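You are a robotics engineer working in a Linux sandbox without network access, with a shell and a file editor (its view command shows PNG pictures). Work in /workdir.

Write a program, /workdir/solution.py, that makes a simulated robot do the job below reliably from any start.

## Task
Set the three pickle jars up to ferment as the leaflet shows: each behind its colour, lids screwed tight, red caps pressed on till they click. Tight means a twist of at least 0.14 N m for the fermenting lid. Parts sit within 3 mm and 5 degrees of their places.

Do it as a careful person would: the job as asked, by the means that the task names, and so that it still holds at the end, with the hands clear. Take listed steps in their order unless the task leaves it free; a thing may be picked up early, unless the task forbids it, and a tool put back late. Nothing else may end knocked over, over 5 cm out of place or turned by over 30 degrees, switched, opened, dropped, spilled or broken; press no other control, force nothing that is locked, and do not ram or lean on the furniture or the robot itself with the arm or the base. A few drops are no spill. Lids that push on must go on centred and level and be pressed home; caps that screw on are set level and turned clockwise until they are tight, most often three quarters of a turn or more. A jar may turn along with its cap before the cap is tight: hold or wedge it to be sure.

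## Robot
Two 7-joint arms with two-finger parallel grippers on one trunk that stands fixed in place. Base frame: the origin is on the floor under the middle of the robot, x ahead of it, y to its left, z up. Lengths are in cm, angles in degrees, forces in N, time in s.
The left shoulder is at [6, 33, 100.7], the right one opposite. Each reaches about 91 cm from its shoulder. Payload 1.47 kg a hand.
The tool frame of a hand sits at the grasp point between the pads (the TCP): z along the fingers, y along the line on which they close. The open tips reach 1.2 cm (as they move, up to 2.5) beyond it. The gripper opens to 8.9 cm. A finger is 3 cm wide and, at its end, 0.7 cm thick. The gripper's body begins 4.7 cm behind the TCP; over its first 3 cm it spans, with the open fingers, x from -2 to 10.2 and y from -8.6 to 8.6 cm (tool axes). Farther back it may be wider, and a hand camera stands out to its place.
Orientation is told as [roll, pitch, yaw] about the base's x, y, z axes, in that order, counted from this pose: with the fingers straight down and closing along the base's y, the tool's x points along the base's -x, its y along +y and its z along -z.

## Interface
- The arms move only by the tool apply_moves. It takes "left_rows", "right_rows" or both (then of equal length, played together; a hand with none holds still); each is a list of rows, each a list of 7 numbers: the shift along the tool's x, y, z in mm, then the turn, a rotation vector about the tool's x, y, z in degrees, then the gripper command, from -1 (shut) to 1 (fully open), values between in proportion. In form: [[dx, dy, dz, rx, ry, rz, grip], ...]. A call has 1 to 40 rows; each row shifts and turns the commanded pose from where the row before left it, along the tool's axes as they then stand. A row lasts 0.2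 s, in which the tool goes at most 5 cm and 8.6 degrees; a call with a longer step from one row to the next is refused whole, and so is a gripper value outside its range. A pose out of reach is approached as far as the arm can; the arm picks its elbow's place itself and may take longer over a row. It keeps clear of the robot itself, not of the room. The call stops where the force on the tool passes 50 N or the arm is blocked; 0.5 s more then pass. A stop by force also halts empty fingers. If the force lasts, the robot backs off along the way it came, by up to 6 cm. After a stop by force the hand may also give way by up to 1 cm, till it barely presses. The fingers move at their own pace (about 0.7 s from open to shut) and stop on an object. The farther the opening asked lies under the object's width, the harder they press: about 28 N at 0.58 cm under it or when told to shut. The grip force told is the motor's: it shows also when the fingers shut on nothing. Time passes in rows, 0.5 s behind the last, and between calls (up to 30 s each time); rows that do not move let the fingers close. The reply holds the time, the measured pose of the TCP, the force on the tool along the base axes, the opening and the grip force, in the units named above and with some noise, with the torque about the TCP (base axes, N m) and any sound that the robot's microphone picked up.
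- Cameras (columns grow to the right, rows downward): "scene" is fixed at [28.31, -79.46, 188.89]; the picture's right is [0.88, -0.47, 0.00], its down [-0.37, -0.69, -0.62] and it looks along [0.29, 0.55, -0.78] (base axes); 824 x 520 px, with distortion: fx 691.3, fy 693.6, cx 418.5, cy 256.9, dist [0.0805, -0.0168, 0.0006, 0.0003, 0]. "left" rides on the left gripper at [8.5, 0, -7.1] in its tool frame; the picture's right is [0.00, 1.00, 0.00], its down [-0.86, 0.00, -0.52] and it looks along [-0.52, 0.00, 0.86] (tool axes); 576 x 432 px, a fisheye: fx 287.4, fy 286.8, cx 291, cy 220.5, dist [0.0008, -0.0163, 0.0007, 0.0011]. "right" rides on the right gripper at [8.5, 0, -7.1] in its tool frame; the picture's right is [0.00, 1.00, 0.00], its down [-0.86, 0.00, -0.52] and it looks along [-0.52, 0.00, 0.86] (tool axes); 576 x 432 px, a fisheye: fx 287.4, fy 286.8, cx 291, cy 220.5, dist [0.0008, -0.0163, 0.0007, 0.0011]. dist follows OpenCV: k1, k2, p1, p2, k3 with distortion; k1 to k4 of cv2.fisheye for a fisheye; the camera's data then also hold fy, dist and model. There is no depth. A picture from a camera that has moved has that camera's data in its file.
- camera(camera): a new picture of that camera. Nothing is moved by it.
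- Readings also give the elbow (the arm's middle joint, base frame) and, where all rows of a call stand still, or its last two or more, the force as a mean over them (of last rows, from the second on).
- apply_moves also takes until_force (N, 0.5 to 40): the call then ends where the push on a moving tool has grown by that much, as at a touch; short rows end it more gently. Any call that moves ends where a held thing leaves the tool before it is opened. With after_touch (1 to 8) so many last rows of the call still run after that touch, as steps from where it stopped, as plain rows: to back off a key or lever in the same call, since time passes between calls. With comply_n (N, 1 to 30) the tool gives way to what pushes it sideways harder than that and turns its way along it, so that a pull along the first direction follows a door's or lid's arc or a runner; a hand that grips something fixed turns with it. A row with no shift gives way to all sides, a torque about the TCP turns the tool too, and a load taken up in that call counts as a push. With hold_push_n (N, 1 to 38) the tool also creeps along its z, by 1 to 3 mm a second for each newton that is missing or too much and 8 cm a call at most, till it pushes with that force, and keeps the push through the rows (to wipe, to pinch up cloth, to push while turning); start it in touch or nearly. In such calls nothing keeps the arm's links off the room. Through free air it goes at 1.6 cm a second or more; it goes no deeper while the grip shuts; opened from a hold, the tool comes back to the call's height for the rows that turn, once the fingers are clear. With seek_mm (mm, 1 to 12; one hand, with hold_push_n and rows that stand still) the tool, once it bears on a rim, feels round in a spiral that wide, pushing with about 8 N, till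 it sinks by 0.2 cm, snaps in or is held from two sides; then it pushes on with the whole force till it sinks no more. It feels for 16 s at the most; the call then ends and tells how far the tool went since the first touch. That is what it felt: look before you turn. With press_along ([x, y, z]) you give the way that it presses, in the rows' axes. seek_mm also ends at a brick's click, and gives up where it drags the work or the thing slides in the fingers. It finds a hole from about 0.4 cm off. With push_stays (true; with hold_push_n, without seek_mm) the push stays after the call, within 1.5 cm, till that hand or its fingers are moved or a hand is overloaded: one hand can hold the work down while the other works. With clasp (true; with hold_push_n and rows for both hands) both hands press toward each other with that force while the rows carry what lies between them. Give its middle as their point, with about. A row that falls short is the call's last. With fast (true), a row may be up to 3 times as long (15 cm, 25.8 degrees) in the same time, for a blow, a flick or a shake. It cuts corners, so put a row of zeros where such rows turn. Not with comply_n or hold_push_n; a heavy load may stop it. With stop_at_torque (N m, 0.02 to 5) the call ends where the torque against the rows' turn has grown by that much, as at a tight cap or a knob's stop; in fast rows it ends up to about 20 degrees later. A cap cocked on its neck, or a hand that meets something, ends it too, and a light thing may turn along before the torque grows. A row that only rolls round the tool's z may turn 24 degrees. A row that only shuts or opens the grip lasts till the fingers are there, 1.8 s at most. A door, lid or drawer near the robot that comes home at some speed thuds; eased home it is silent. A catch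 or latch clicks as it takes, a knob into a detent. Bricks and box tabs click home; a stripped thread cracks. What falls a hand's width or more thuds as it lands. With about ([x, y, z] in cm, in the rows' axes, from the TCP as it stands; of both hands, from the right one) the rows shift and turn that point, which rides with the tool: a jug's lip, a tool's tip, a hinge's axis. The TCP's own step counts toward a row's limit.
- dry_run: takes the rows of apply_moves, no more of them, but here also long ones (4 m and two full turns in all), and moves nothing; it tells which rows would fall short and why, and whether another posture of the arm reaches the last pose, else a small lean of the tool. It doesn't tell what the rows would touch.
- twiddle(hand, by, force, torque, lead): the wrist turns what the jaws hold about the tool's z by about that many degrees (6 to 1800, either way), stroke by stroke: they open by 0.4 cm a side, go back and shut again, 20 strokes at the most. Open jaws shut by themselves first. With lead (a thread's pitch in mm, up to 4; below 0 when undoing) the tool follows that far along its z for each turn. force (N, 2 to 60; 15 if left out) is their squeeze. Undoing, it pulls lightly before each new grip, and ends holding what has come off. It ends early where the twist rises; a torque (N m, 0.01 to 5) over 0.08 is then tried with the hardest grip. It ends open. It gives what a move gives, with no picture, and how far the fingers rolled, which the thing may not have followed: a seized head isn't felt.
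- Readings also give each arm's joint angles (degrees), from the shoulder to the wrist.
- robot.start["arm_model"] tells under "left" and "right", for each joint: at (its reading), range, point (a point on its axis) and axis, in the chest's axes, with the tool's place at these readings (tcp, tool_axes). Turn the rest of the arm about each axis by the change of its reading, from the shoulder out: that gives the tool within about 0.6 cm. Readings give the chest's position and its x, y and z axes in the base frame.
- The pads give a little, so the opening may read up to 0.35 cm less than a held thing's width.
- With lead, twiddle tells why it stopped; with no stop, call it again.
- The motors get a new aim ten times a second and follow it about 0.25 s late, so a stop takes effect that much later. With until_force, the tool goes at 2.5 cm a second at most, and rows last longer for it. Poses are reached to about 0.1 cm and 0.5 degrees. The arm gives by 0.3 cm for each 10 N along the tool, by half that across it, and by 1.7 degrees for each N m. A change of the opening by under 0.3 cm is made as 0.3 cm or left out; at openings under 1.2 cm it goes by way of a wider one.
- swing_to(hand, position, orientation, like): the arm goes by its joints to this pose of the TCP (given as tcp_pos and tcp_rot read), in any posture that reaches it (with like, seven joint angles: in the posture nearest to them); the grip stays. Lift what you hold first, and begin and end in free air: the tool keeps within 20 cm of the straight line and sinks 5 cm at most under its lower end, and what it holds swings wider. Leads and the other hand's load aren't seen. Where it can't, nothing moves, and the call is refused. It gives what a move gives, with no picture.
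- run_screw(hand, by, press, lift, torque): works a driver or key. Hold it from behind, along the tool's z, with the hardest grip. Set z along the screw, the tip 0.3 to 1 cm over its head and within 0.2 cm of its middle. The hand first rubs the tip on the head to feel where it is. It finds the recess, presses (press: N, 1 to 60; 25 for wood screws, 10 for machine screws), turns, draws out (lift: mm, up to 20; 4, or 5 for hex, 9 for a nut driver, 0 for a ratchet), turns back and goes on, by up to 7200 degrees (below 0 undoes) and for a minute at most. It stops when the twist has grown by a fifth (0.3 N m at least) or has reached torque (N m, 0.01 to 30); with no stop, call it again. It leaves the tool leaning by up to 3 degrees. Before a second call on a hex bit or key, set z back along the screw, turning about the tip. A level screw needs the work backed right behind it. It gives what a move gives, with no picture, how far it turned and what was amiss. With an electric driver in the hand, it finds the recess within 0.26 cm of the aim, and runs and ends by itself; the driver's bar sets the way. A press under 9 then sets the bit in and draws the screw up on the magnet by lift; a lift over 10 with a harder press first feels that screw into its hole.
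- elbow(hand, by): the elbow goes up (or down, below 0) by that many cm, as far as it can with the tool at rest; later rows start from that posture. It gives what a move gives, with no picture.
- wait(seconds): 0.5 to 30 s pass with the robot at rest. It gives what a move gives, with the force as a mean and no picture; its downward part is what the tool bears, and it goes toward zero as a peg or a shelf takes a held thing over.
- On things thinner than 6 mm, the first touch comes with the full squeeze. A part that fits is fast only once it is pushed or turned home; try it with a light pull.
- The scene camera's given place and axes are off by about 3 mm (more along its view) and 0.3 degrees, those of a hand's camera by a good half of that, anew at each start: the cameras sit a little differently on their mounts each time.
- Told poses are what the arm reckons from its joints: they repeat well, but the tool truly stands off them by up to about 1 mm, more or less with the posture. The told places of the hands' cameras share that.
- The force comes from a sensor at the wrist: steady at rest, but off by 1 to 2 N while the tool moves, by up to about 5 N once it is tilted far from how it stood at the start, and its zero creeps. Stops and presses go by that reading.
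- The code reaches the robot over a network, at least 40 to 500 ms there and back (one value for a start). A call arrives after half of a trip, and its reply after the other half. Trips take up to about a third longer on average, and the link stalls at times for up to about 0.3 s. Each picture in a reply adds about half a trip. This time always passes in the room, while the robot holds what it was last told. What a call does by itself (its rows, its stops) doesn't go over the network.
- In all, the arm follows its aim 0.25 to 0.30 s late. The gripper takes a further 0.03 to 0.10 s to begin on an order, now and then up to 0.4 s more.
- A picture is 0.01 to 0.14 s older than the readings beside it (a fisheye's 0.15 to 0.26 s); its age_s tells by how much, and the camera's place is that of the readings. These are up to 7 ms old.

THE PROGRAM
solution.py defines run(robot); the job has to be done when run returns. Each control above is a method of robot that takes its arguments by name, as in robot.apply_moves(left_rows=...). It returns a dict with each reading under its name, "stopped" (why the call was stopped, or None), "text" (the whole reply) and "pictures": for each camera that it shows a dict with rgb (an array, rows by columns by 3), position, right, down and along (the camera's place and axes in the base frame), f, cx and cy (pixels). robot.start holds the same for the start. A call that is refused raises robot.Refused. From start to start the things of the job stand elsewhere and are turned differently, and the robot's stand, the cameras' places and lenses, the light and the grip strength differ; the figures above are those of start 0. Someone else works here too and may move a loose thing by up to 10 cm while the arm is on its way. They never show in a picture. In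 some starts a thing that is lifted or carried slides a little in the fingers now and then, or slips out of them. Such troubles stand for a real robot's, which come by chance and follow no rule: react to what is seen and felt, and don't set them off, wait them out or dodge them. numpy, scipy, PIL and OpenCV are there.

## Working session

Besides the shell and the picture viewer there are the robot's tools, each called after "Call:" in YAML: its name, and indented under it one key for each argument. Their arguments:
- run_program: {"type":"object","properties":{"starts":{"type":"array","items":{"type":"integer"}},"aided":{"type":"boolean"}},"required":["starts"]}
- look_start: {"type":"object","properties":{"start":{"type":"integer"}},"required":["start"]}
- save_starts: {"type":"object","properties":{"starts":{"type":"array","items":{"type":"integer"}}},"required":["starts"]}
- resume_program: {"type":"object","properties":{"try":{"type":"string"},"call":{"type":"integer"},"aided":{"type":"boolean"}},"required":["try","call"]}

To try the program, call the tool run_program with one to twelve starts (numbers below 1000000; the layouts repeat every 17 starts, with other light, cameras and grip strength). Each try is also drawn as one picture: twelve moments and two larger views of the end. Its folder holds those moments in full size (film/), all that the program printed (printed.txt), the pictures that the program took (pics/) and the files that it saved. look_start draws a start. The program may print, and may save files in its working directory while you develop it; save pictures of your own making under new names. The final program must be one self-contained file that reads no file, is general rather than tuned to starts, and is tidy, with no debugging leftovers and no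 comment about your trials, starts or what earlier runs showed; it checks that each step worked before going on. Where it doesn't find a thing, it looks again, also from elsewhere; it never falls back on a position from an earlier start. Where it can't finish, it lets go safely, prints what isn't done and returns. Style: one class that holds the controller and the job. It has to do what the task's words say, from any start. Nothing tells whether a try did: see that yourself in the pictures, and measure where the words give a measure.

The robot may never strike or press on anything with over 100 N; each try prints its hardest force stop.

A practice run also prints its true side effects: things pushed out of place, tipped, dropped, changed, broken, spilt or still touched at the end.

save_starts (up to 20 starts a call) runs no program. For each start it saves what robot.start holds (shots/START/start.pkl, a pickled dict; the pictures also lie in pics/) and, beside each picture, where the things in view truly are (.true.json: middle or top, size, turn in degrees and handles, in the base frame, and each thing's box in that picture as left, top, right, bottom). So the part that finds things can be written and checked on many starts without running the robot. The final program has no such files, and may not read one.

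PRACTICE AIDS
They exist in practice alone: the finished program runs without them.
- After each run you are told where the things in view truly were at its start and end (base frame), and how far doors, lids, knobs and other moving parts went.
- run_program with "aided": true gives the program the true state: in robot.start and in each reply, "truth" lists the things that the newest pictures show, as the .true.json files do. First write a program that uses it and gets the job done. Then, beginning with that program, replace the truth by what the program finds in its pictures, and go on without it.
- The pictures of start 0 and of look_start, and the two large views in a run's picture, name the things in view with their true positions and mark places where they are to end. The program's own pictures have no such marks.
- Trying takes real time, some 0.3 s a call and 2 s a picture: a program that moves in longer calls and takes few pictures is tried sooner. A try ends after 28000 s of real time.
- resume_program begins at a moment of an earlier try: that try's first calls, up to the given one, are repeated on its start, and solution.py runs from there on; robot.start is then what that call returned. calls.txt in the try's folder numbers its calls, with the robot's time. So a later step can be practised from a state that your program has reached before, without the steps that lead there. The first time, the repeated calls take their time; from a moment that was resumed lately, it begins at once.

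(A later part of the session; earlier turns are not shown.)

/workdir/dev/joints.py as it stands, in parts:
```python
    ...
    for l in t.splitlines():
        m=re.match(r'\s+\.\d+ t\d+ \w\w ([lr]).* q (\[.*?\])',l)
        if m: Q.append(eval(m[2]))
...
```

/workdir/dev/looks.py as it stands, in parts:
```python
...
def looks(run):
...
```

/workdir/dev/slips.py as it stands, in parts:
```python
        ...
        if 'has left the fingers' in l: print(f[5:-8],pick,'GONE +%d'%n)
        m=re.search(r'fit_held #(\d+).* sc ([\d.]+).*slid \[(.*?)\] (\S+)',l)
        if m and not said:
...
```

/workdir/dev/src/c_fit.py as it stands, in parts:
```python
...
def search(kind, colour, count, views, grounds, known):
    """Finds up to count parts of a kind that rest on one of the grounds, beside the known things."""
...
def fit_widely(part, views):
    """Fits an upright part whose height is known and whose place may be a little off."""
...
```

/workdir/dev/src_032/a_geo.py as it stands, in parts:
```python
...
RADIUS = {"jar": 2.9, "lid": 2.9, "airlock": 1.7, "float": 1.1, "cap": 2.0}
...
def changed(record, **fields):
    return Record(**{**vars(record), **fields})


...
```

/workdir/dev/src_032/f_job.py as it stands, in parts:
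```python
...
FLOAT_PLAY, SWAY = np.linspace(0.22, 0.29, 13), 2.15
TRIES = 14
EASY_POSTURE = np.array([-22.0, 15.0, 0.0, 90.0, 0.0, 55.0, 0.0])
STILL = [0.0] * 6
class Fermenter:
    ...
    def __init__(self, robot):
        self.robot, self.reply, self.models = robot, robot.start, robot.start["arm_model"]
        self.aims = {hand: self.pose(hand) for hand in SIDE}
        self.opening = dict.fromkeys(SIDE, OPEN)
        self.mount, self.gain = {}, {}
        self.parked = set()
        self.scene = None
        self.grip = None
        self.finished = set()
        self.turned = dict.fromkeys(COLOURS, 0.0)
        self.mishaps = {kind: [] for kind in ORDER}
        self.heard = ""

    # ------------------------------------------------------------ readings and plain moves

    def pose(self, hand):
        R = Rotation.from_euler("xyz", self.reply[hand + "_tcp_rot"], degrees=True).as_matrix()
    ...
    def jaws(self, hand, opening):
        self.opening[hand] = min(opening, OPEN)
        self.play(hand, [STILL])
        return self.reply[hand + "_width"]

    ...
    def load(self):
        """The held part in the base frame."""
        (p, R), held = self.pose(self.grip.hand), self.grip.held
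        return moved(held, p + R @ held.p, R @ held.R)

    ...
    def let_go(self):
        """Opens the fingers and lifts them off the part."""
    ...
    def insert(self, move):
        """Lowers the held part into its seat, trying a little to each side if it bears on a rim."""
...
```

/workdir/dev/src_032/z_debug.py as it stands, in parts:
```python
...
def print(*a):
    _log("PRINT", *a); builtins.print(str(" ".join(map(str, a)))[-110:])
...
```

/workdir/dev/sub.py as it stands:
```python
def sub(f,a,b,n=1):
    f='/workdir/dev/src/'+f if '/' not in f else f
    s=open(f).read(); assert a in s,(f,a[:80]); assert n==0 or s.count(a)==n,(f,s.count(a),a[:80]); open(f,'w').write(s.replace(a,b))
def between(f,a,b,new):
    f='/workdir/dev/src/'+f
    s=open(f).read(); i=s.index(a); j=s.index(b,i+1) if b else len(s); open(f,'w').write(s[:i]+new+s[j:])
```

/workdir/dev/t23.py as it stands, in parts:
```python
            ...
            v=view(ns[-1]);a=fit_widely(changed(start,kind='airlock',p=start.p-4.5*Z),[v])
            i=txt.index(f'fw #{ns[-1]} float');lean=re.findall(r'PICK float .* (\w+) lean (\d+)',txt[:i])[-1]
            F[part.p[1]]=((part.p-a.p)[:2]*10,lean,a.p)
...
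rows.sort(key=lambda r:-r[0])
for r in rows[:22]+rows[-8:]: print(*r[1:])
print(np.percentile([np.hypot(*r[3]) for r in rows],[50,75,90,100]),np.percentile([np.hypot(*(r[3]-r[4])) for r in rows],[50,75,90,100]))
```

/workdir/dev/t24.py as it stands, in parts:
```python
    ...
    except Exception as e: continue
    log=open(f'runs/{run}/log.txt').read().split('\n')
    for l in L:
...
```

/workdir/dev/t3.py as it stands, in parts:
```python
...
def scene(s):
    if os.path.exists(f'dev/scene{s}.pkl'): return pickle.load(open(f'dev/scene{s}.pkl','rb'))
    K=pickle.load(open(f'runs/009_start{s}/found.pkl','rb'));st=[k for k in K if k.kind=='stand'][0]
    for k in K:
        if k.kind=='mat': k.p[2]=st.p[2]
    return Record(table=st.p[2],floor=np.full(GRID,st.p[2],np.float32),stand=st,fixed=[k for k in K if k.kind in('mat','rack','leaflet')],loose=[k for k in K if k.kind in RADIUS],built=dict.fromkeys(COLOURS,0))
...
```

```bash
cd /workdir && export OMP_NUM_THREADS=1 OPENBLAS_NUM_THREADS=1 && grep -E '\) \(' /tmp/off.txt | head -30; cat > dev/t29.py <<'EOF'
# float offset right after release, in the hand's axes, with what happened at the release
import sys,re; sys.path.insert(0,'dev')
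from looks import *
rows=[]
for run in [os.path.basename(r) for a in sys.argv[1:] for r in sorted(glob.glob('runs/'+a+'*'))]:
    view,L=looks(run);txt=open(f'runs/{run}/log.txt').read()
    for tag,part,ns,start,T in L:
        if tag=='rest' and part.kind=='float' and hasattr(part,'stacked'):
            v=view(ns[-1]);a=fit_widely(changed(start,kind='airlock',p=start.p-4.5*Z),[v])
            i=txt.index(f'fw #{ns[-1]} float');lean=re.findall(r'PICK float .* (\w+) lean (\d+)',txt[:i])[-1]
            lines=[l for l in txt[:i].split('\n') if l.startswith('  .')][-3:]
            P=[np.array(re.search(r'\[(.*?)\]',l).group(1).split(),float) for l in lines]
            t=[float(re.search(r' t(\d+)',l).group(1)) for l in lines]
            foot=np.array(re.findall(r'lower .* foot \[(.*?)\]',txt[:i])[-1].split(),float)
            A=np.array([np.cross(Z,v.R[:,1]),v.R[:,1]])
            w=[float(re.search(r' w (\S+)',l).group(1)) for l in lines]
            q=eval(re.search(r' q (\[.*?\])',lines[1]).group(1))
            rows.append((run[-3:],lean[0][0],int(lean[1]),*(A@(part.p-a.p)*10),*(A@(foot-a.p)*10),*(A@(P[1]-P[0])*10),w[0],q[5]))
pickle.dump(rows,open('/tmp/rel.pkl','wb'))
M=np.array([r[2:] for r in rows]);hands=np.array([r[1] for r in rows])
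print(len(M));print(np.corrcoef(M.T)[1:3].round(2))
for h in 'lr':
    for lo,hi in ((0,5),(5,20),(20,50),(50,130)):
        s=(hands==h)&(M[:,0]>=lo)&(M[:,0]<hi)
        if s.any(): print(h,lo,hi,s.sum(),'mean',M[s,1:7].mean(0),'std',M[s,1:7].std(0),'>2.2:',(np.hypot(M[s,1],M[s,2])>2.2).sum())
print(np.sort(M[:,2]).round(1))
EOF
python3 dev/t29.py 025 027 028 030 032
```

```text
205 (-0.9,-0.4) | (-1.9,-2.1) (-1.5,-2.3) (-1.5,-2.4) (-1.3,-2.4) (-1.2,-2.5) (-1.3,-2.5) (-1.3,-2.5) (-1.2,-2.4) (-1.1,-2.6) (-0.0,3.2) (0.1,3.1) | (-1.0,0.4)
213 (-0.5,0.3) | (-1.4,2.3) (-2.2,2.4) (-2.5,2.6) (-2.4,2.5) (-2.7,2.1) (2.2,-1.0) (2.3,-0.7) | (0.5,-2.5) (0.3,-2.3) (0.4,-2.4) (0.2,-1.8)
216 (1.5,-0.9) | (-1.0,-0.7) | (2.7,-0.6) (-0.6,-0.0)
217 (-0.3,0.2) | (2.9,-0.3) (2.8,-0.0) (2.8,-0.2) (1.4,-0.5) | (-0.9,0.5)
220 (-2.8,0.3) (2.2,-0.0) | (-0.7,-0.8) | (-0.1,-0.3)
223 (-0.9,-0.6) | (-1.3,0.9) | (1.5,2.6) (1.1,2.8) (0.8,3.1) (0.9,2.9) (1.1,2.9) (0.1,-1.7)
224 (-0.4,-0.0) | (-1.4,-2.2) (-1.5,-2.0) | (-0.0,-1.2)
225 (-3.3,-1.0) (1.0,-0.0) | (-0.1,-0.1) | (0.4,-0.0)
226 (-1.0,0.6) | (-2.3,0.1) | (-2.1,2.1) (-2.0,2.8) (-1.1,1.7)
228 (-1.0,-0.1) | (-1.7,3.2) (0.3,-2.2) | (0.2,1.4)
233 (0.0,0.3) | (-3.0,0.5) (-2.9,0.0) (-2.3,-0.5) | (0.7,-1.9)
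236 (-0.8,-0.6) | (-2.1,1.9) (1.7,-1.8) | (-0.2,-1.5)
241 (0.7,-0.4) | (-0.9,-2.4) (-0.8,-2.4) | (0.4,-1.1)
246 (-1.8,1.9) (-1.4,1.2) | (-0.1,0.1) | (0.1,-0.2)
247 (-1.0,0.4) | (0.3,-0.1) | (1.7,-2.1) (1.8,-2.2) (1.9,-2.2) (1.6,-2.0)
253 (-1.5,2.0) (-1.6,1.9) (-1.8,2.0) (0.9,-2.2) | (-2.9,0.9) (-2.8,0.8) (-2.2,0.8) | (0.4,-0.8)
255 (-0.2,-1.7) | (0.0,0.0) | (-1.8,-1.8) (-1.0,-0.7)
248 (2.6,-1.3) (2.5,-1.2) (2.6,-1.1) (1.3,-1.0) | (-0.5,0.2) | (-1.5,2.3) (-1.2,2.4) (-1.3,2.5) (-1.3,2.3) (-1.9,2.1) (2.0,-2.0) (1.2,-1.6)
251 (-0.3,0.6) | (0.3,-1.2) | (2.5,-1.5) (1.0,-1.0)
252 (-0.9,0.5) | (0.2,3.0) (0.4,3.0) (0.2,2.9) (0.4,2.7) (0.5,2.9) (0.3,3.0) (0.2,3.0) (0.1,3.1) (-0.0,3.0) (-0.1,3.1) (-0.1,3.0) (0.1,2.8) | (-0.3,0.3)
257 (-1.0,0.6) | (-1.9,-1.2) (-2.3,-0.7) (-0.0,0.4) | (-0.8,2.3) (-0.6,2.7) (-0.0,1.6)
258 (-0.6,-1.1) | (0.1,-2.2) (0.2,-3.3) (0.4,-3.2) (0.4,2.6) (0.6,-2.8) (0.3,-2.8) (0.4,-2.9) (0.2,-2.9) (-0.8,2.8) (-0.5,2.8) (-0.6,2.8) | (0.1,0.2)
259 (-0.2,-0.2) | (0.7,-0.4) | (2.1,0.8) (2.5,0.4) (-0.1,-0.7)
260 (-1.6,0.6) | (2.2,2.4) (2.3,2.5) (2.1,1.5) (2.3,1.7) (-2.2,-1.3) (-1.7,-0.9) | (-0.1,0.0)
262 (-1.6,-0.4) | (-3.4,2.3) (-3.3,2.0) (-3.2,1.6) (-1.2,0.6) | (-3.0,1.3) (-1.5,0.7)
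165
[[-0.11  1.   -0.11  0.39 -0.06 -0.12 -0.08  0.01  0.14]
 [-0.06 -0.11  1.   -0.06  0.36  0.01 -0.15 -0.02  0.05]]
l 0 5 1 mean [-0.96 -0.45 -0.43 -0.64  0.1  -0.03] std [0. 0. 0. 0. 0. 0.] >2.2: 0
l 5 20 37 mean [ 0.08  0.03  0.34  0.06  0.01 -0.02] std [0.45 0.6  0.42 0.54 0.13 0.15] >2.2: 0
l 20 50 31 mean [ 0.11  0.   -0.08 -0.09  0.03  0.02] std [0.74 1.1  0.61 0.43 0.16 0.08] >2.2: 4
r 5 20 17 mean [ 0.15  0.    0.46 -0.2  -0.01 -0.04] std [0.4  0.91 0.39 0.56 0.04 0.05] >2.2: 1
r 20 50 69 mean [ 0.12 -0.01  0.15 -0.08 -0.02 -0.04] std [0.8  1.26 0.41 0.47 0.11 0.16] >2.2: 10
r 50 130 10 mean [-0.25 -0.15 -0.12  0.15  0.02  0.05] std [0.85 1.07 0.39 0.5  0.05 0.06] >2.2: 0
[-3.5 -3.  -2.6 -2.6 -2.5 -2.4 -2.2 -2.1 -2.  -1.8 -1.6 -1.4 -1.4 -1.4 -1.3 -1.2 -1.2 -1.2 -1.1 -1.1 -1.1 -0.9 -0.9 -0.9 -0.9 -0.9 -0.8 -0.8 -0.7 -0.7 -0.7 -0.7 -0.7
 -0.6 -0.6 -0.6 -0.6 -0.6 -0.6 -0.6 -0.5 -0.5 -0.5 -0.5 -0.5 -0.5 -0.4 -0.4 -0.4 -0.4 -0.4 -0.4 -0.4 -0.4 -0.3 -0.3 -0.3 -0.3 -0.3 -0.3 -0.3 -0.3 -0.3 -0.2 -0.2 -0.2
 -0.2 -0.2 -0.2 -0.2 -0.2 -0.2 -0.2 -0.2 -0.2 -0.2 -0.2 -0.2 -0.1 -0.1 -0.1 -0.1 -0.1 -0.1 -0.1 -0.1  0.   0.   0.1  0.1  0.1  0.1  0.1  0.1  0.1  0.1  0.1  0.2  0.2
  0.2  0.2  0.2  0.2  0.3  0.3  0.3  0.3  0.3  0.3  0.3  0.4  0.4  0.4  0.4  0.4  0.4  0.4  0.4  0.5  0.5  0.5  0.6  0.6  0.6  0.6  0.6  0.7  0.7  0.7  0.7  0.8  0.8
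  0.8  0.8  0.8  0.9  0.9  0.9  1.   1.   1.   1.   1.   1.   1.1  1.1  1.1  1.1  1.2  1.2  1.3  1.3  1.3  1.3  1.3  1.4  1.4  1.5  1.6  2.3  2.6  2.6  2.7  3.3  3.4]
```

```bash
cd /workdir && python3 - <<'EOF'
import json,glob
f=glob.glob('shots/*/pics/*scene*.true.json')+glob.glob('shots/*/*scene*.true.json')
d=json.load(open(f[0]));T=d if isinstance(d,list) else d.get('things',d)
seen=set()
for t in T:
    if t['name'] not in seen: seen.add(t['name']);print(t['name'],t.get('size'))
EOF
for r in 252 258; do grep -n "PICK cap" runs/032_start$r/log.txt | tail -3; n=$(grep -n "PICK cap" runs/032_start$r/log.txt | tail -1 | cut -d: -f1); sed -n "$n,+14p" runs/032_start$r/log.txt | sed 's/ q \[.*//' | cut -c1-150; done
```

```text
jar stand [25.0, 11.0, 3.4]
red cabbage jar [5.8, 5.8, 10.0]
airlock [3.4, 3.4, 9.4]
airlock float [2.2, 2.2, 3.6]
carrot jar [5.8, 5.8, 10.0]
gherkin jar [5.8, 5.8, 10.0]
fermenting lid [5.8, 5.8, 2.7]
dust cap [4.0, 4.0, 1.5]
817:PICK cap [70.19  0.95 93.4 ] left lean 24  cost 3.8
842:PICK cap [70.19  0.95 93.4 ] left lean 24  cost 3.7
868:PICK cap [70.19  0.95 93.4 ] left lean 24  cost 3.7
PICK cap [70.19  0.95 93.4 ] left lean 24  cost 3.7
  .704 t1774 ap l29 [70.08  1.05 98.45] [0.1, 24.1, 110.5] F [0.1, 0.6, 0.3] T [-0.03, -0.03, -0.04] w 8.83
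  .705 t1776 ap l1 [70.08  1.05 98.45] [0.1, 24.1, 110.5] F [0.0, 0.6, 0.3] T [-0.03, -0.03, -0.04] w 4.84
 fit_resting #706 cap [70.29  0.99 93.39] sc 0.73 tilt 0.0 moved [ 0.1   0.05 -0.  ]
  .707 t1778 ap l8 until=6 [70.15  1.15 95.72] [0.1, 24.1, 110.6] F [0.2, 0.6, 0.2] T [-0.02, -0.01, -0.05] w 4.84
 fit_resting #708 cap [70.3   0.99 93.39] sc 0.76 tilt 0.0 moved [ 0.01  0.   -0.  ]
  .709 t1780 ap l1 [70.15  1.14 95.74] [0.1, 24.1, 110.5] F [0.2, 0.6, 0.2] T [-0.04, -0.02, -0.04] w 3.96
  .710 t1783 ap l8 [70.13  2.06 95.83] [1.0, 26.8, 110.9] F [0.2, -0.7, 0.3] T [-0.1, -0.06, -0.03] w 3.96
  .711 t1784 ap l1 [70.15  2.1  95.8 ] [1.0, 26.8, 110.9] F [0.1, 0.5, 0.2] T [-0.02, -0.03, -0.04] w 4.92
  .712 t1786 ap l4 [70.14  2.13 98.5 ] [1.0, 26.8, 110.9] F [0.2, 0.6, 0.4] T [-0.02, 0.0, -0.05] w 4.92
  .713 t1790 ap l18 [57.97 15.55 91.11] [0.2, 60.2, 153.3] F [0.5, 0.4, 0.2] T [0.03, 0.01, -0.08] w 4.92
  .714 t1792 ap l1 [57.97 15.54 91.11] [0.2, 60.1, 153.3] F [0.5, 0.5, 0.3] T [0.03, 0.02, -0.1] w 8.88
  .716 t1800 ap l39 [ 60.96  55.96 103.98] [-0.1, 60.0, -158.1] F [0.2, 0.4, 0.3] T [0.01, 0.01, -0.05] w 8.88
  .717 t1803 sw l0 [ 60.96  56.   104.03] [0.2, 9.9, -157.9] F [0.3, 0.4, 0.0] T [-0.01, 0.02, -0.04] w 8.88
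  .718 t1810 ap r26 [53.71 -8.41 90.9 ] [0.6, 60.0, -150.9] F [-0.6, -1.3, 0.6] T [0.07, 0.01, 0.14] w 8.88
810:PICK cap [69.57  5.64 93.43] left lean 24  cost 2.7
834:PICK cap [69.57  5.64 93.43] left lean 16  cost 1.7
861:PICK cap [69.57  5.64 93.43] left lean 16  cost 2.4
PICK cap [69.57  5.64 93.43] left lean 16  cost 2.4
  .696 t1580 ap l27 [69.52  5.69 98.39] [0.1, 16.1, 117.4] F [-0.3, 0.1, 0.7] T [0.01, -0.08, -0.03] w 8.88
  .697 t1581 ap l1 [69.53  5.7  98.38] [0.1, 16.1, 116.9] F [0.0, -0.1, 0.5] T [0.04, -0.04, -0.03] w 4.88
 fit_resting #698 cap [69.51  5.73 93.42] sc 0.70 tilt 0.0 moved [-0.06  0.09 -0.01]
  .699 t1584 ap l8 until=6 [69.47  5.78 95.64] [0.1, 16.1, 116.9] F [-0.5, 0.1, 0.4] T [0.01, -0.1, -0.02] w 4.88
 fit_resting #700 cap [69.51  5.75 93.41] sc 0.73 tilt 0.0 moved [ 0.01  0.02 -0.01]
  .701 t1585 ap l1 [69.48  5.8  95.68] [0.1, 16.1, 116.9] F [-0.2, 0.1, 0.6] T [0.01, -0.09, -0.03] w 4.0
  .702 t1587 ap l8 [69.34  6.75 95.73] [1.0, 18.6, 117.2] F [-0.1, -0.7, 0.7] T [-0.07, -0.05, -0.04] w 4.0
  .703 t1588 ap l1 [69.34  6.75 95.72] [1.0, 18.6, 117.2] F [0.0, 0.2, 0.6] T [0.0, -0.04, -0.04] w 4.92
  .704 t1590 ap l4 [69.35  6.76 98.46] [1.0, 18.6, 117.2] F [0.0, -0.1, 0.6] T [0.04, -0.04, -0.04] w 4.92
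  .705 t1594 ap l17 [55.89 18.64 91.17] [0.0, 59.9, 156.3] F [-1.9, 0.4, 1.1] T [0.04, -0.07, -0.04] w 4.92
  .706 t1596 ap l1 [55.89 18.63 91.17] [0.0, 59.9, 156.3] F [-2.0, 0.2, 0.9] T [0.04, -0.1, -0.02] w 8.88
  .708 t1601 ap l21 [ 61.06  55.97 104.08] [0.5, 60.0, -157.8] F [-2.8, -0.3, 0.5] T [0.06, -0.2, -0.24] w 8.88
  .709 t1605 sw l0 [ 61.    56.   104.01] [0.1, 10.1, -157.9] F [-0.3, 0.2, 0.5] T [-0.01, -0.06, -0.07] w 8.88
  .710 t1611 ap r27 [54.29 -5.48 91.19] [-0.4, 60.0, -148.4] F [-0.6, -0.8, 0.1] T [0.05, -0.02, 0.06] w 8.88
```

```bash
cd /workdir && export OMP_NUM_THREADS=1 OPENBLAS_NUM_THREADS=1 && sed -i 's/rows\[:22\]+rows\[-8:\]/rows[:36]/' dev/t23.py && python3 dev/t23.py 025 027 028 030 032
```

```text
262 o [-1.2  0.8] [-3.4  2.3] l34 cap l16 Fxy 1.2 Fz 12 lowers 1
228 o [-1.7  3.1] [-1.7  3.2] r34 cap l16 Fxy 1.4 Fz 12 lowers 1
225 p [0.  0.9] [-3.3 -1. ] r24 cap r24 Fxy 2.8 Fz 19 lowers 1
262 g [-1.8  2. ] [-3.   1.3] r24 cap r24 Fxy 2.4 Fz 27 lowers 1
260 o [-0.  -0.3] [2.2 2.4] l24 cap l24 Fxy 2.2 Fz 18 lowers 1
233 o [-1.   1.1] [-3.   0.5] r24 cap r24 Fxy 1.7 Fz 17 lowers 1
253 o [-2.7  1.3] [-2.9  0.9] r44 cap r24 Fxy 2.1 Fz 22 lowers 1
252 o [-0.1  2.9] [0.2 3. ] r24 cap r24 Fxy 2.2 Fz 18 lowers 1
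223 g [1.9 2.4] [1.5 2.6] r34 cap l16 Fxy 1.6 Fz 14 lowers 1
226 g [-0.3  2.3] [-2.1  2.1] r24 cap r24 Fxy 2.2 Fz 22 lowers 1
251 g [ 2.5 -1.6] [ 2.5 -1.5] r24 cap r24 Fxy 2.0 Fz 26 lowers 1
217 o [0.2 0.7] [ 2.9 -0.3] r34 cap l32 Fxy 2.7 Fz 17 lowers 1
248 p [0.1 0.3] [ 2.6 -1.3] l12 cap l16 Fxy 1.7 Fz 23 lowers 1
205 o [-1.  -3.4] [-1.9 -2.1] l24 cap l24 Fxy 2.5 Fz 19 lowers 1
236 o [-0.7  1.9] [-2.1  1.9] r44 cap r24 Fxy 1.3 Fz 20 lowers 1
220 p [ 0.  -0.4] [-2.8  0.3] r34 cap l16 Fxy 1.6 Fz 22 lowers 1
216 g [ 2.6 -1.3] [ 2.7 -0.6] r24 cap r16 Fxy 1.7 Fz 25 lowers 1
248 g [-2.   2.4] [-1.5  2.3] r12 cap r16 Fxy 1.4 Fz 17 lowers 1
247 g [ 2.  -2.5] [ 1.7 -2.1] r24 cap r16 Fxy 1.3 Fz 20 lowers 1
213 o [-1.   1.6] [-1.4  2.3] r82 cap l16 Fxy 1.2 Fz 12 lowers 1
246 p [-0.7  1.9] [-1.8  1.9] l12 cap l8 Fxy 1.8 Fz 16 lowers 1
224 o [-0.8 -1.5] [-1.4 -2.2] r24 cap r24 Fxy 1.7 Fz 19 lowers 1
241 o [ 0.1 -2. ] [-0.9 -2.4] r24 cap r24 Fxy 1.9 Fz 19 lowers 1
213 g [-0.9 -1.9] [ 0.5 -2.5] r24 cap r16 Fxy 2.1 Fz 18 lowers 1
255 g [-0.6 -1.2] [-1.8 -1.8] r90 cap r16 Fxy 1.4 Fz 18 lowers 1
253 p [-0.5  2.7] [-1.5  2. ] l34 cap l16 Fxy 1.8 Fz 12 lowers 1
238 o [-0.7 -1.6] [-1.4 -2. ] r24 cap r24 Fxy 0.0 Fz 0 lowers 0
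257 g [-0.9  1.9] [-0.8  2.3] l24 cap l16 Fxy 0.9 Fz 21 lowers 1
208 g [0.3 0.1] [-2.3  0.7] r12 cap r8 Fxy 1.3 Fz 21 lowers 1
273 o [ 0.1 -0.1] [-2.3  0.7] l12 cap l8 Fxy 1.8 Fz 26 lowers 1
226 o [-0.5 -0.5] [-2.3  0.1] l24 cap r32 Fxy 1.9 Fz 12 lowers 1
209 g [-0.7  0.3] [-2.1 -0.9] r24 cap r24 Fxy 1.8 Fz 24 lowers 1
257 o [-1.1 -2.5] [-1.9 -1.2] l44 cap l8 Fxy 1.7 Fz 20 lowers 1
259 g [ 0.9 -0.1] [2.1 0.8] r12 cap r8 Fxy 1.9 Fz 20 lowers 1
258 o [ 0.8 -1.5] [ 0.1 -2.2] r24 cap r24 Fxy 1.8 Fz 21 lowers 1
208 p [-0.2  0.2] [-2.  -0.7] r24 cap r24 Fxy 2.3 Fz 14 lowers 1
[0.81 1.34 2.05 3.54] [0.71 1.25 1.88 3.81]
```

```bash
cd /workdir && python3 - <<'EOF'
import sys; sys.path.insert(0,'dev')
from sub import *
sub('f_job.py',"""        self.heard = ""
        self.let_go()
        self.scene.built""","""        self.heard = ""
        if kind == "float":
            self.jaws(hand, 2 * RADIUS[kind] + SLIDING_GAP)
        self.let_go()
        self.scene.built""")
sub('f_job.py',"""TRIES = 14
""","""# The gap at which the pads let a float slide down between them and still guide it.
SLIDING_GAP = 0.1
TRIES = 14
""")
EOF
grep -n -B1 "PICK float" runs/032_start252/log.txt | cut -c1-100; cat dev/build.py
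```

```text
414-  .342 t808 sw r0 [ 60.96 -55.99 104.05] [-0.2, 9.9, 157.9] F [-0.2, -0.5, 0.3] T [0.11, -0.02, 
415:PICK float [ 68.66 -27.    76.88] right lean 12  cost 0.0
--
441-STEP after call 363
442:PICK float [ 70.25 -44.13  75.9 ] right lean 24  cost 0.8
--
463-STEP after call 379
464:PICK float [52.66 -7.06 75.86] left lean 24  cost 0.8
import glob,sys,zlib,base64
fs=sorted(glob.glob('/workdir/dev/src/[a-z]_*.py'))
if 'final' in sys.argv: fs=[f for f in fs if 'z_debug' not in f]
s=''.join(open(f).read() for f in fs)
if 'final' not in sys.argv:
    for a in sys.argv[1:]: s+='\n'+(f"RESUME={base64.b64encode(zlib.compress(open(a,'rb').read()))}" if a.endswith('.pkl') else a)+'\n'
compile(s,'s','exec');open('/workdir/solution.py','w').write(s);print(len(s.splitlines()),'lines')
```

```bash
cd /workdir && sed -n 408,414p runs/032_start252/log.txt | cut -c1-60; ls runs/032_start252/state3*; python3 dev/build.py runs/032_start252/state340.pkl
```

```text
  .337 t796 ap r3 [67.57 -8.11 91.68] [179.9, 77.8, 36.8] F 
  .338 t797 ap r1 [67.52 -8.06 91.69] [179.9, 77.8, 36.8] F 
  .339 t799 ap r7 [67.59 -8.12 97.56] [180.0, 77.8, 36.8] F 
 fw #340 airlock [69.   -7.02 89.13] sc 0.66 tilt 0.0 moved 
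STEP after call 340
  .341 t806 ap r26 [ 61.04 -55.94 103.97] [-0.3, 59.8, 157.9
  .342 t808 sw r0 [ 60.96 -55.99 104.05] [-0.2, 9.9, 157.9] 
runs/032_start252/state316.pkl
runs/032_start252/state340.pkl
runs/032_start252/state363.pkl
runs/032_start252/state379.pkl
runs/032_start252/state399.pkl
1924 lines
```

Call:
resume_program:
  try: "032_start252"
  call: 340
  aided: true

```text
start 252: the program ran to its end; ended at 1101 s after 142 calls; force stops 0; side effects: none; picture: runs/033_start252/film.png
truly, at the start (base frame, cm): jar stand middle [69.0, 1.2, 75.7], turned -99.0 degrees; red cabbage jar middle [71.6, 22.2, 80.0], turned 103.0 degrees; airlock middle [64.5, -18.3, 76.7], turned -2.0 degrees; airlock float middle [52.5, -7.1, 75.8], turned 70.0 degrees; carrot jar middle [74.7, 39.1, 80.0], turned -95.0 degrees; airlock middle [84.2, -35.5, 78.7], turned -61.0 degrees; airlock float middle [68.5, -27.0, 76.8], turned -90.0 degrees; gherkin jar middle [73.9, 29.9, 80.0], turned -95.0 degrees; airlock middle [82.9, -19.0, 78.7], turned 71.0 degrees; airlock float middle [70.1, -44.1, 75.8], turned 11.0 degrees; fermenting lid middle [62.7, 40.1, 76.3], turned -95.0 degrees; dust cap middle [61.6, -20.6, 75.7], turned 29.0 degrees; fermenting lid middle [63.1, 30.9, 76.3], turned -168.0 degrees; dust cap middle [61.0, -27.0, 75.7], turned -90.0 degrees; fermenting lid middle [60.0, 20.8, 76.3], turned 103.0 degrees; dust cap middle [61.6, -33.4, 75.7], turned -142.0 degrees
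truly, at the end (base frame, cm): jar stand middle [69.1, 1.3, 75.7], turned -99.0 degrees; red cabbage jar middle [71.6, 9.2, 80.0], turned -102.0 degrees; airlock middle [68.9, -7.0, 89.2], turned -2.0 degrees; airlock float middle [71.5, 9.3, 90.8], turned 97.0 degrees; carrot jar middle [70.3, 1.1, 80.0], turned -101.0 degrees; airlock middle [71.6, 9.2, 89.2], turned -31.0 degrees; airlock float middle [69.0, -7.0, 90.8], turned -74.0 degrees; gherkin jar middle [68.9, -7.0, 80.0], turned -102.0 degrees; airlock middle [70.3, 1.1, 89.2], turned 71.0 degrees; airlock float middle [70.1, 1.1, 90.8], turned 54.0 degrees; fermenting lid middle [70.3, 1.1, 85.0], turned -157.0 degrees; dust cap middle [71.6, 9.2, 93.5], turned 59.0 degrees; fermenting lid middle [71.6, 9.2, 85.0], turned -155.0 degrees; dust cap middle [70.3, 1.1, 93.5], turned 0.0 degrees; fermenting lid middle [68.9, -7.0, 85.0], turned 58.0 degrees; dust cap middle [68.9, -7.0, 93.5], turned -66.0 degrees
```

```bash
cd /workdir && grep -B5 "fw #[0-9]* float" runs/033_start252/log.txt | sed 's/ q \[.*\]//' | cut -c1-220
```

```text
  .15 t837 ap r13 until=3.0 [68.93 -7.1  96.77] [0.0, 12.0, -164.9] F [-0.4, -0.4, 0.4] T [0.09, -0.03, 0.01] w 2.21  
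 lower -0.07 foot [69.06 -7.07 91.97]
  .16 t839 ap r1 [68.96 -7.1  96.74] [0.0, 12.0, -164.9] F [-0.2, -0.8, 0.3] T [0.14, -0.02, 0.01] w 2.33  
  .17 t840 ap r1 [68.96 -7.1  96.74] [0.0, 12.0, -164.9] F [-0.3, -0.5, 0.4] T [0.1, -0.02, 0.01] w 3.12  
  .18 t841 ap r4 [68.97 -7.06 99.74] [0.0, 12.0, -164.9] F [-0.2, -0.6, 0.3] T [0.11, -0.03, 0.0] w 3.12  
 fw #19 float [69.01 -7.11 90.75] sc 0.65 tilt 0.0 ERR [ 0.01 -0.11 -0.05] ttilt 0 tyaw -75.0 moved [ 0.16  0.04 -0.  ]
--
  .37 t880 ap r12 until=3.0 [70.05  0.89 96.88] [0.1, 23.8, -149.8] F [-0.3, -0.7, 0.8] T [0.09, -0.01, 0.02] w 2.11  
 lower 0.04 foot [70.3   1.03 92.09]
  .38 t882 ap r1 [70.04  0.89 96.87] [0.1, 23.7, -149.8] F [-0.5, -0.6, 0.4] T [0.09, -0.04, 0.01] w 2.33  
  .39 t883 ap r1 [70.04  0.89 96.87] [0.1, 23.7, -149.8] F [-0.3, -0.8, 0.5] T [0.11, -0.01, 0.03] w 3.12  
  .40 t885 ap r5 [70.06  0.95 99.98] [0.1, 23.8, -149.8] F [-0.5, -0.8, 0.4] T [0.12, -0.04, 0.02] w 3.12  
 fw #41 float [70.23  1.08 90.75] sc 0.70 tilt 0.0 ERR [ 0.13 -0.02 -0.05] ttilt 0 tyaw 54.0 moved [ 0.04  0.13 -0.  ]
--
  .61 t933 ap l13 until=3.0 [71.36  9.16 96.9 ] [0.0, 23.9, 164.9] F [-0.1, 0.5, 0.2] T [-0.03, -0.03, -0.01] w 2.11  
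 lower -0.12 foot [71.59  9.1  91.93]
  .62 t935 ap l1 [71.37  9.15 96.94] [0.0, 24.0, 164.9] F [0.0, 0.5, 0.2] T [-0.03, -0.01, -0.02] w 2.33  
  .63 t936 ap l1 [71.37  9.15 96.94] [0.0, 24.0, 164.9] F [-0.1, 0.4, 0.2] T [-0.03, -0.04, -0.01] w 3.12  
  .64 t938 ap l4 [71.28  9.16 99.84] [0.0, 24.0, 164.9] F [0.1, 0.6, 0.2] T [-0.06, -0.01, -0.03] w 3.12  
 fw #65 float [71.65  9.11 90.75] sc 0.73 tilt 0.0 ERR [ 0.05 -0.19 -0.05] ttilt 0 tyaw 97.0 moved [0.13 0.08 0.  ]
```

```bash
cd /workdir && python3 dev/build.py STATES=1
```

```text
1924 lines
```

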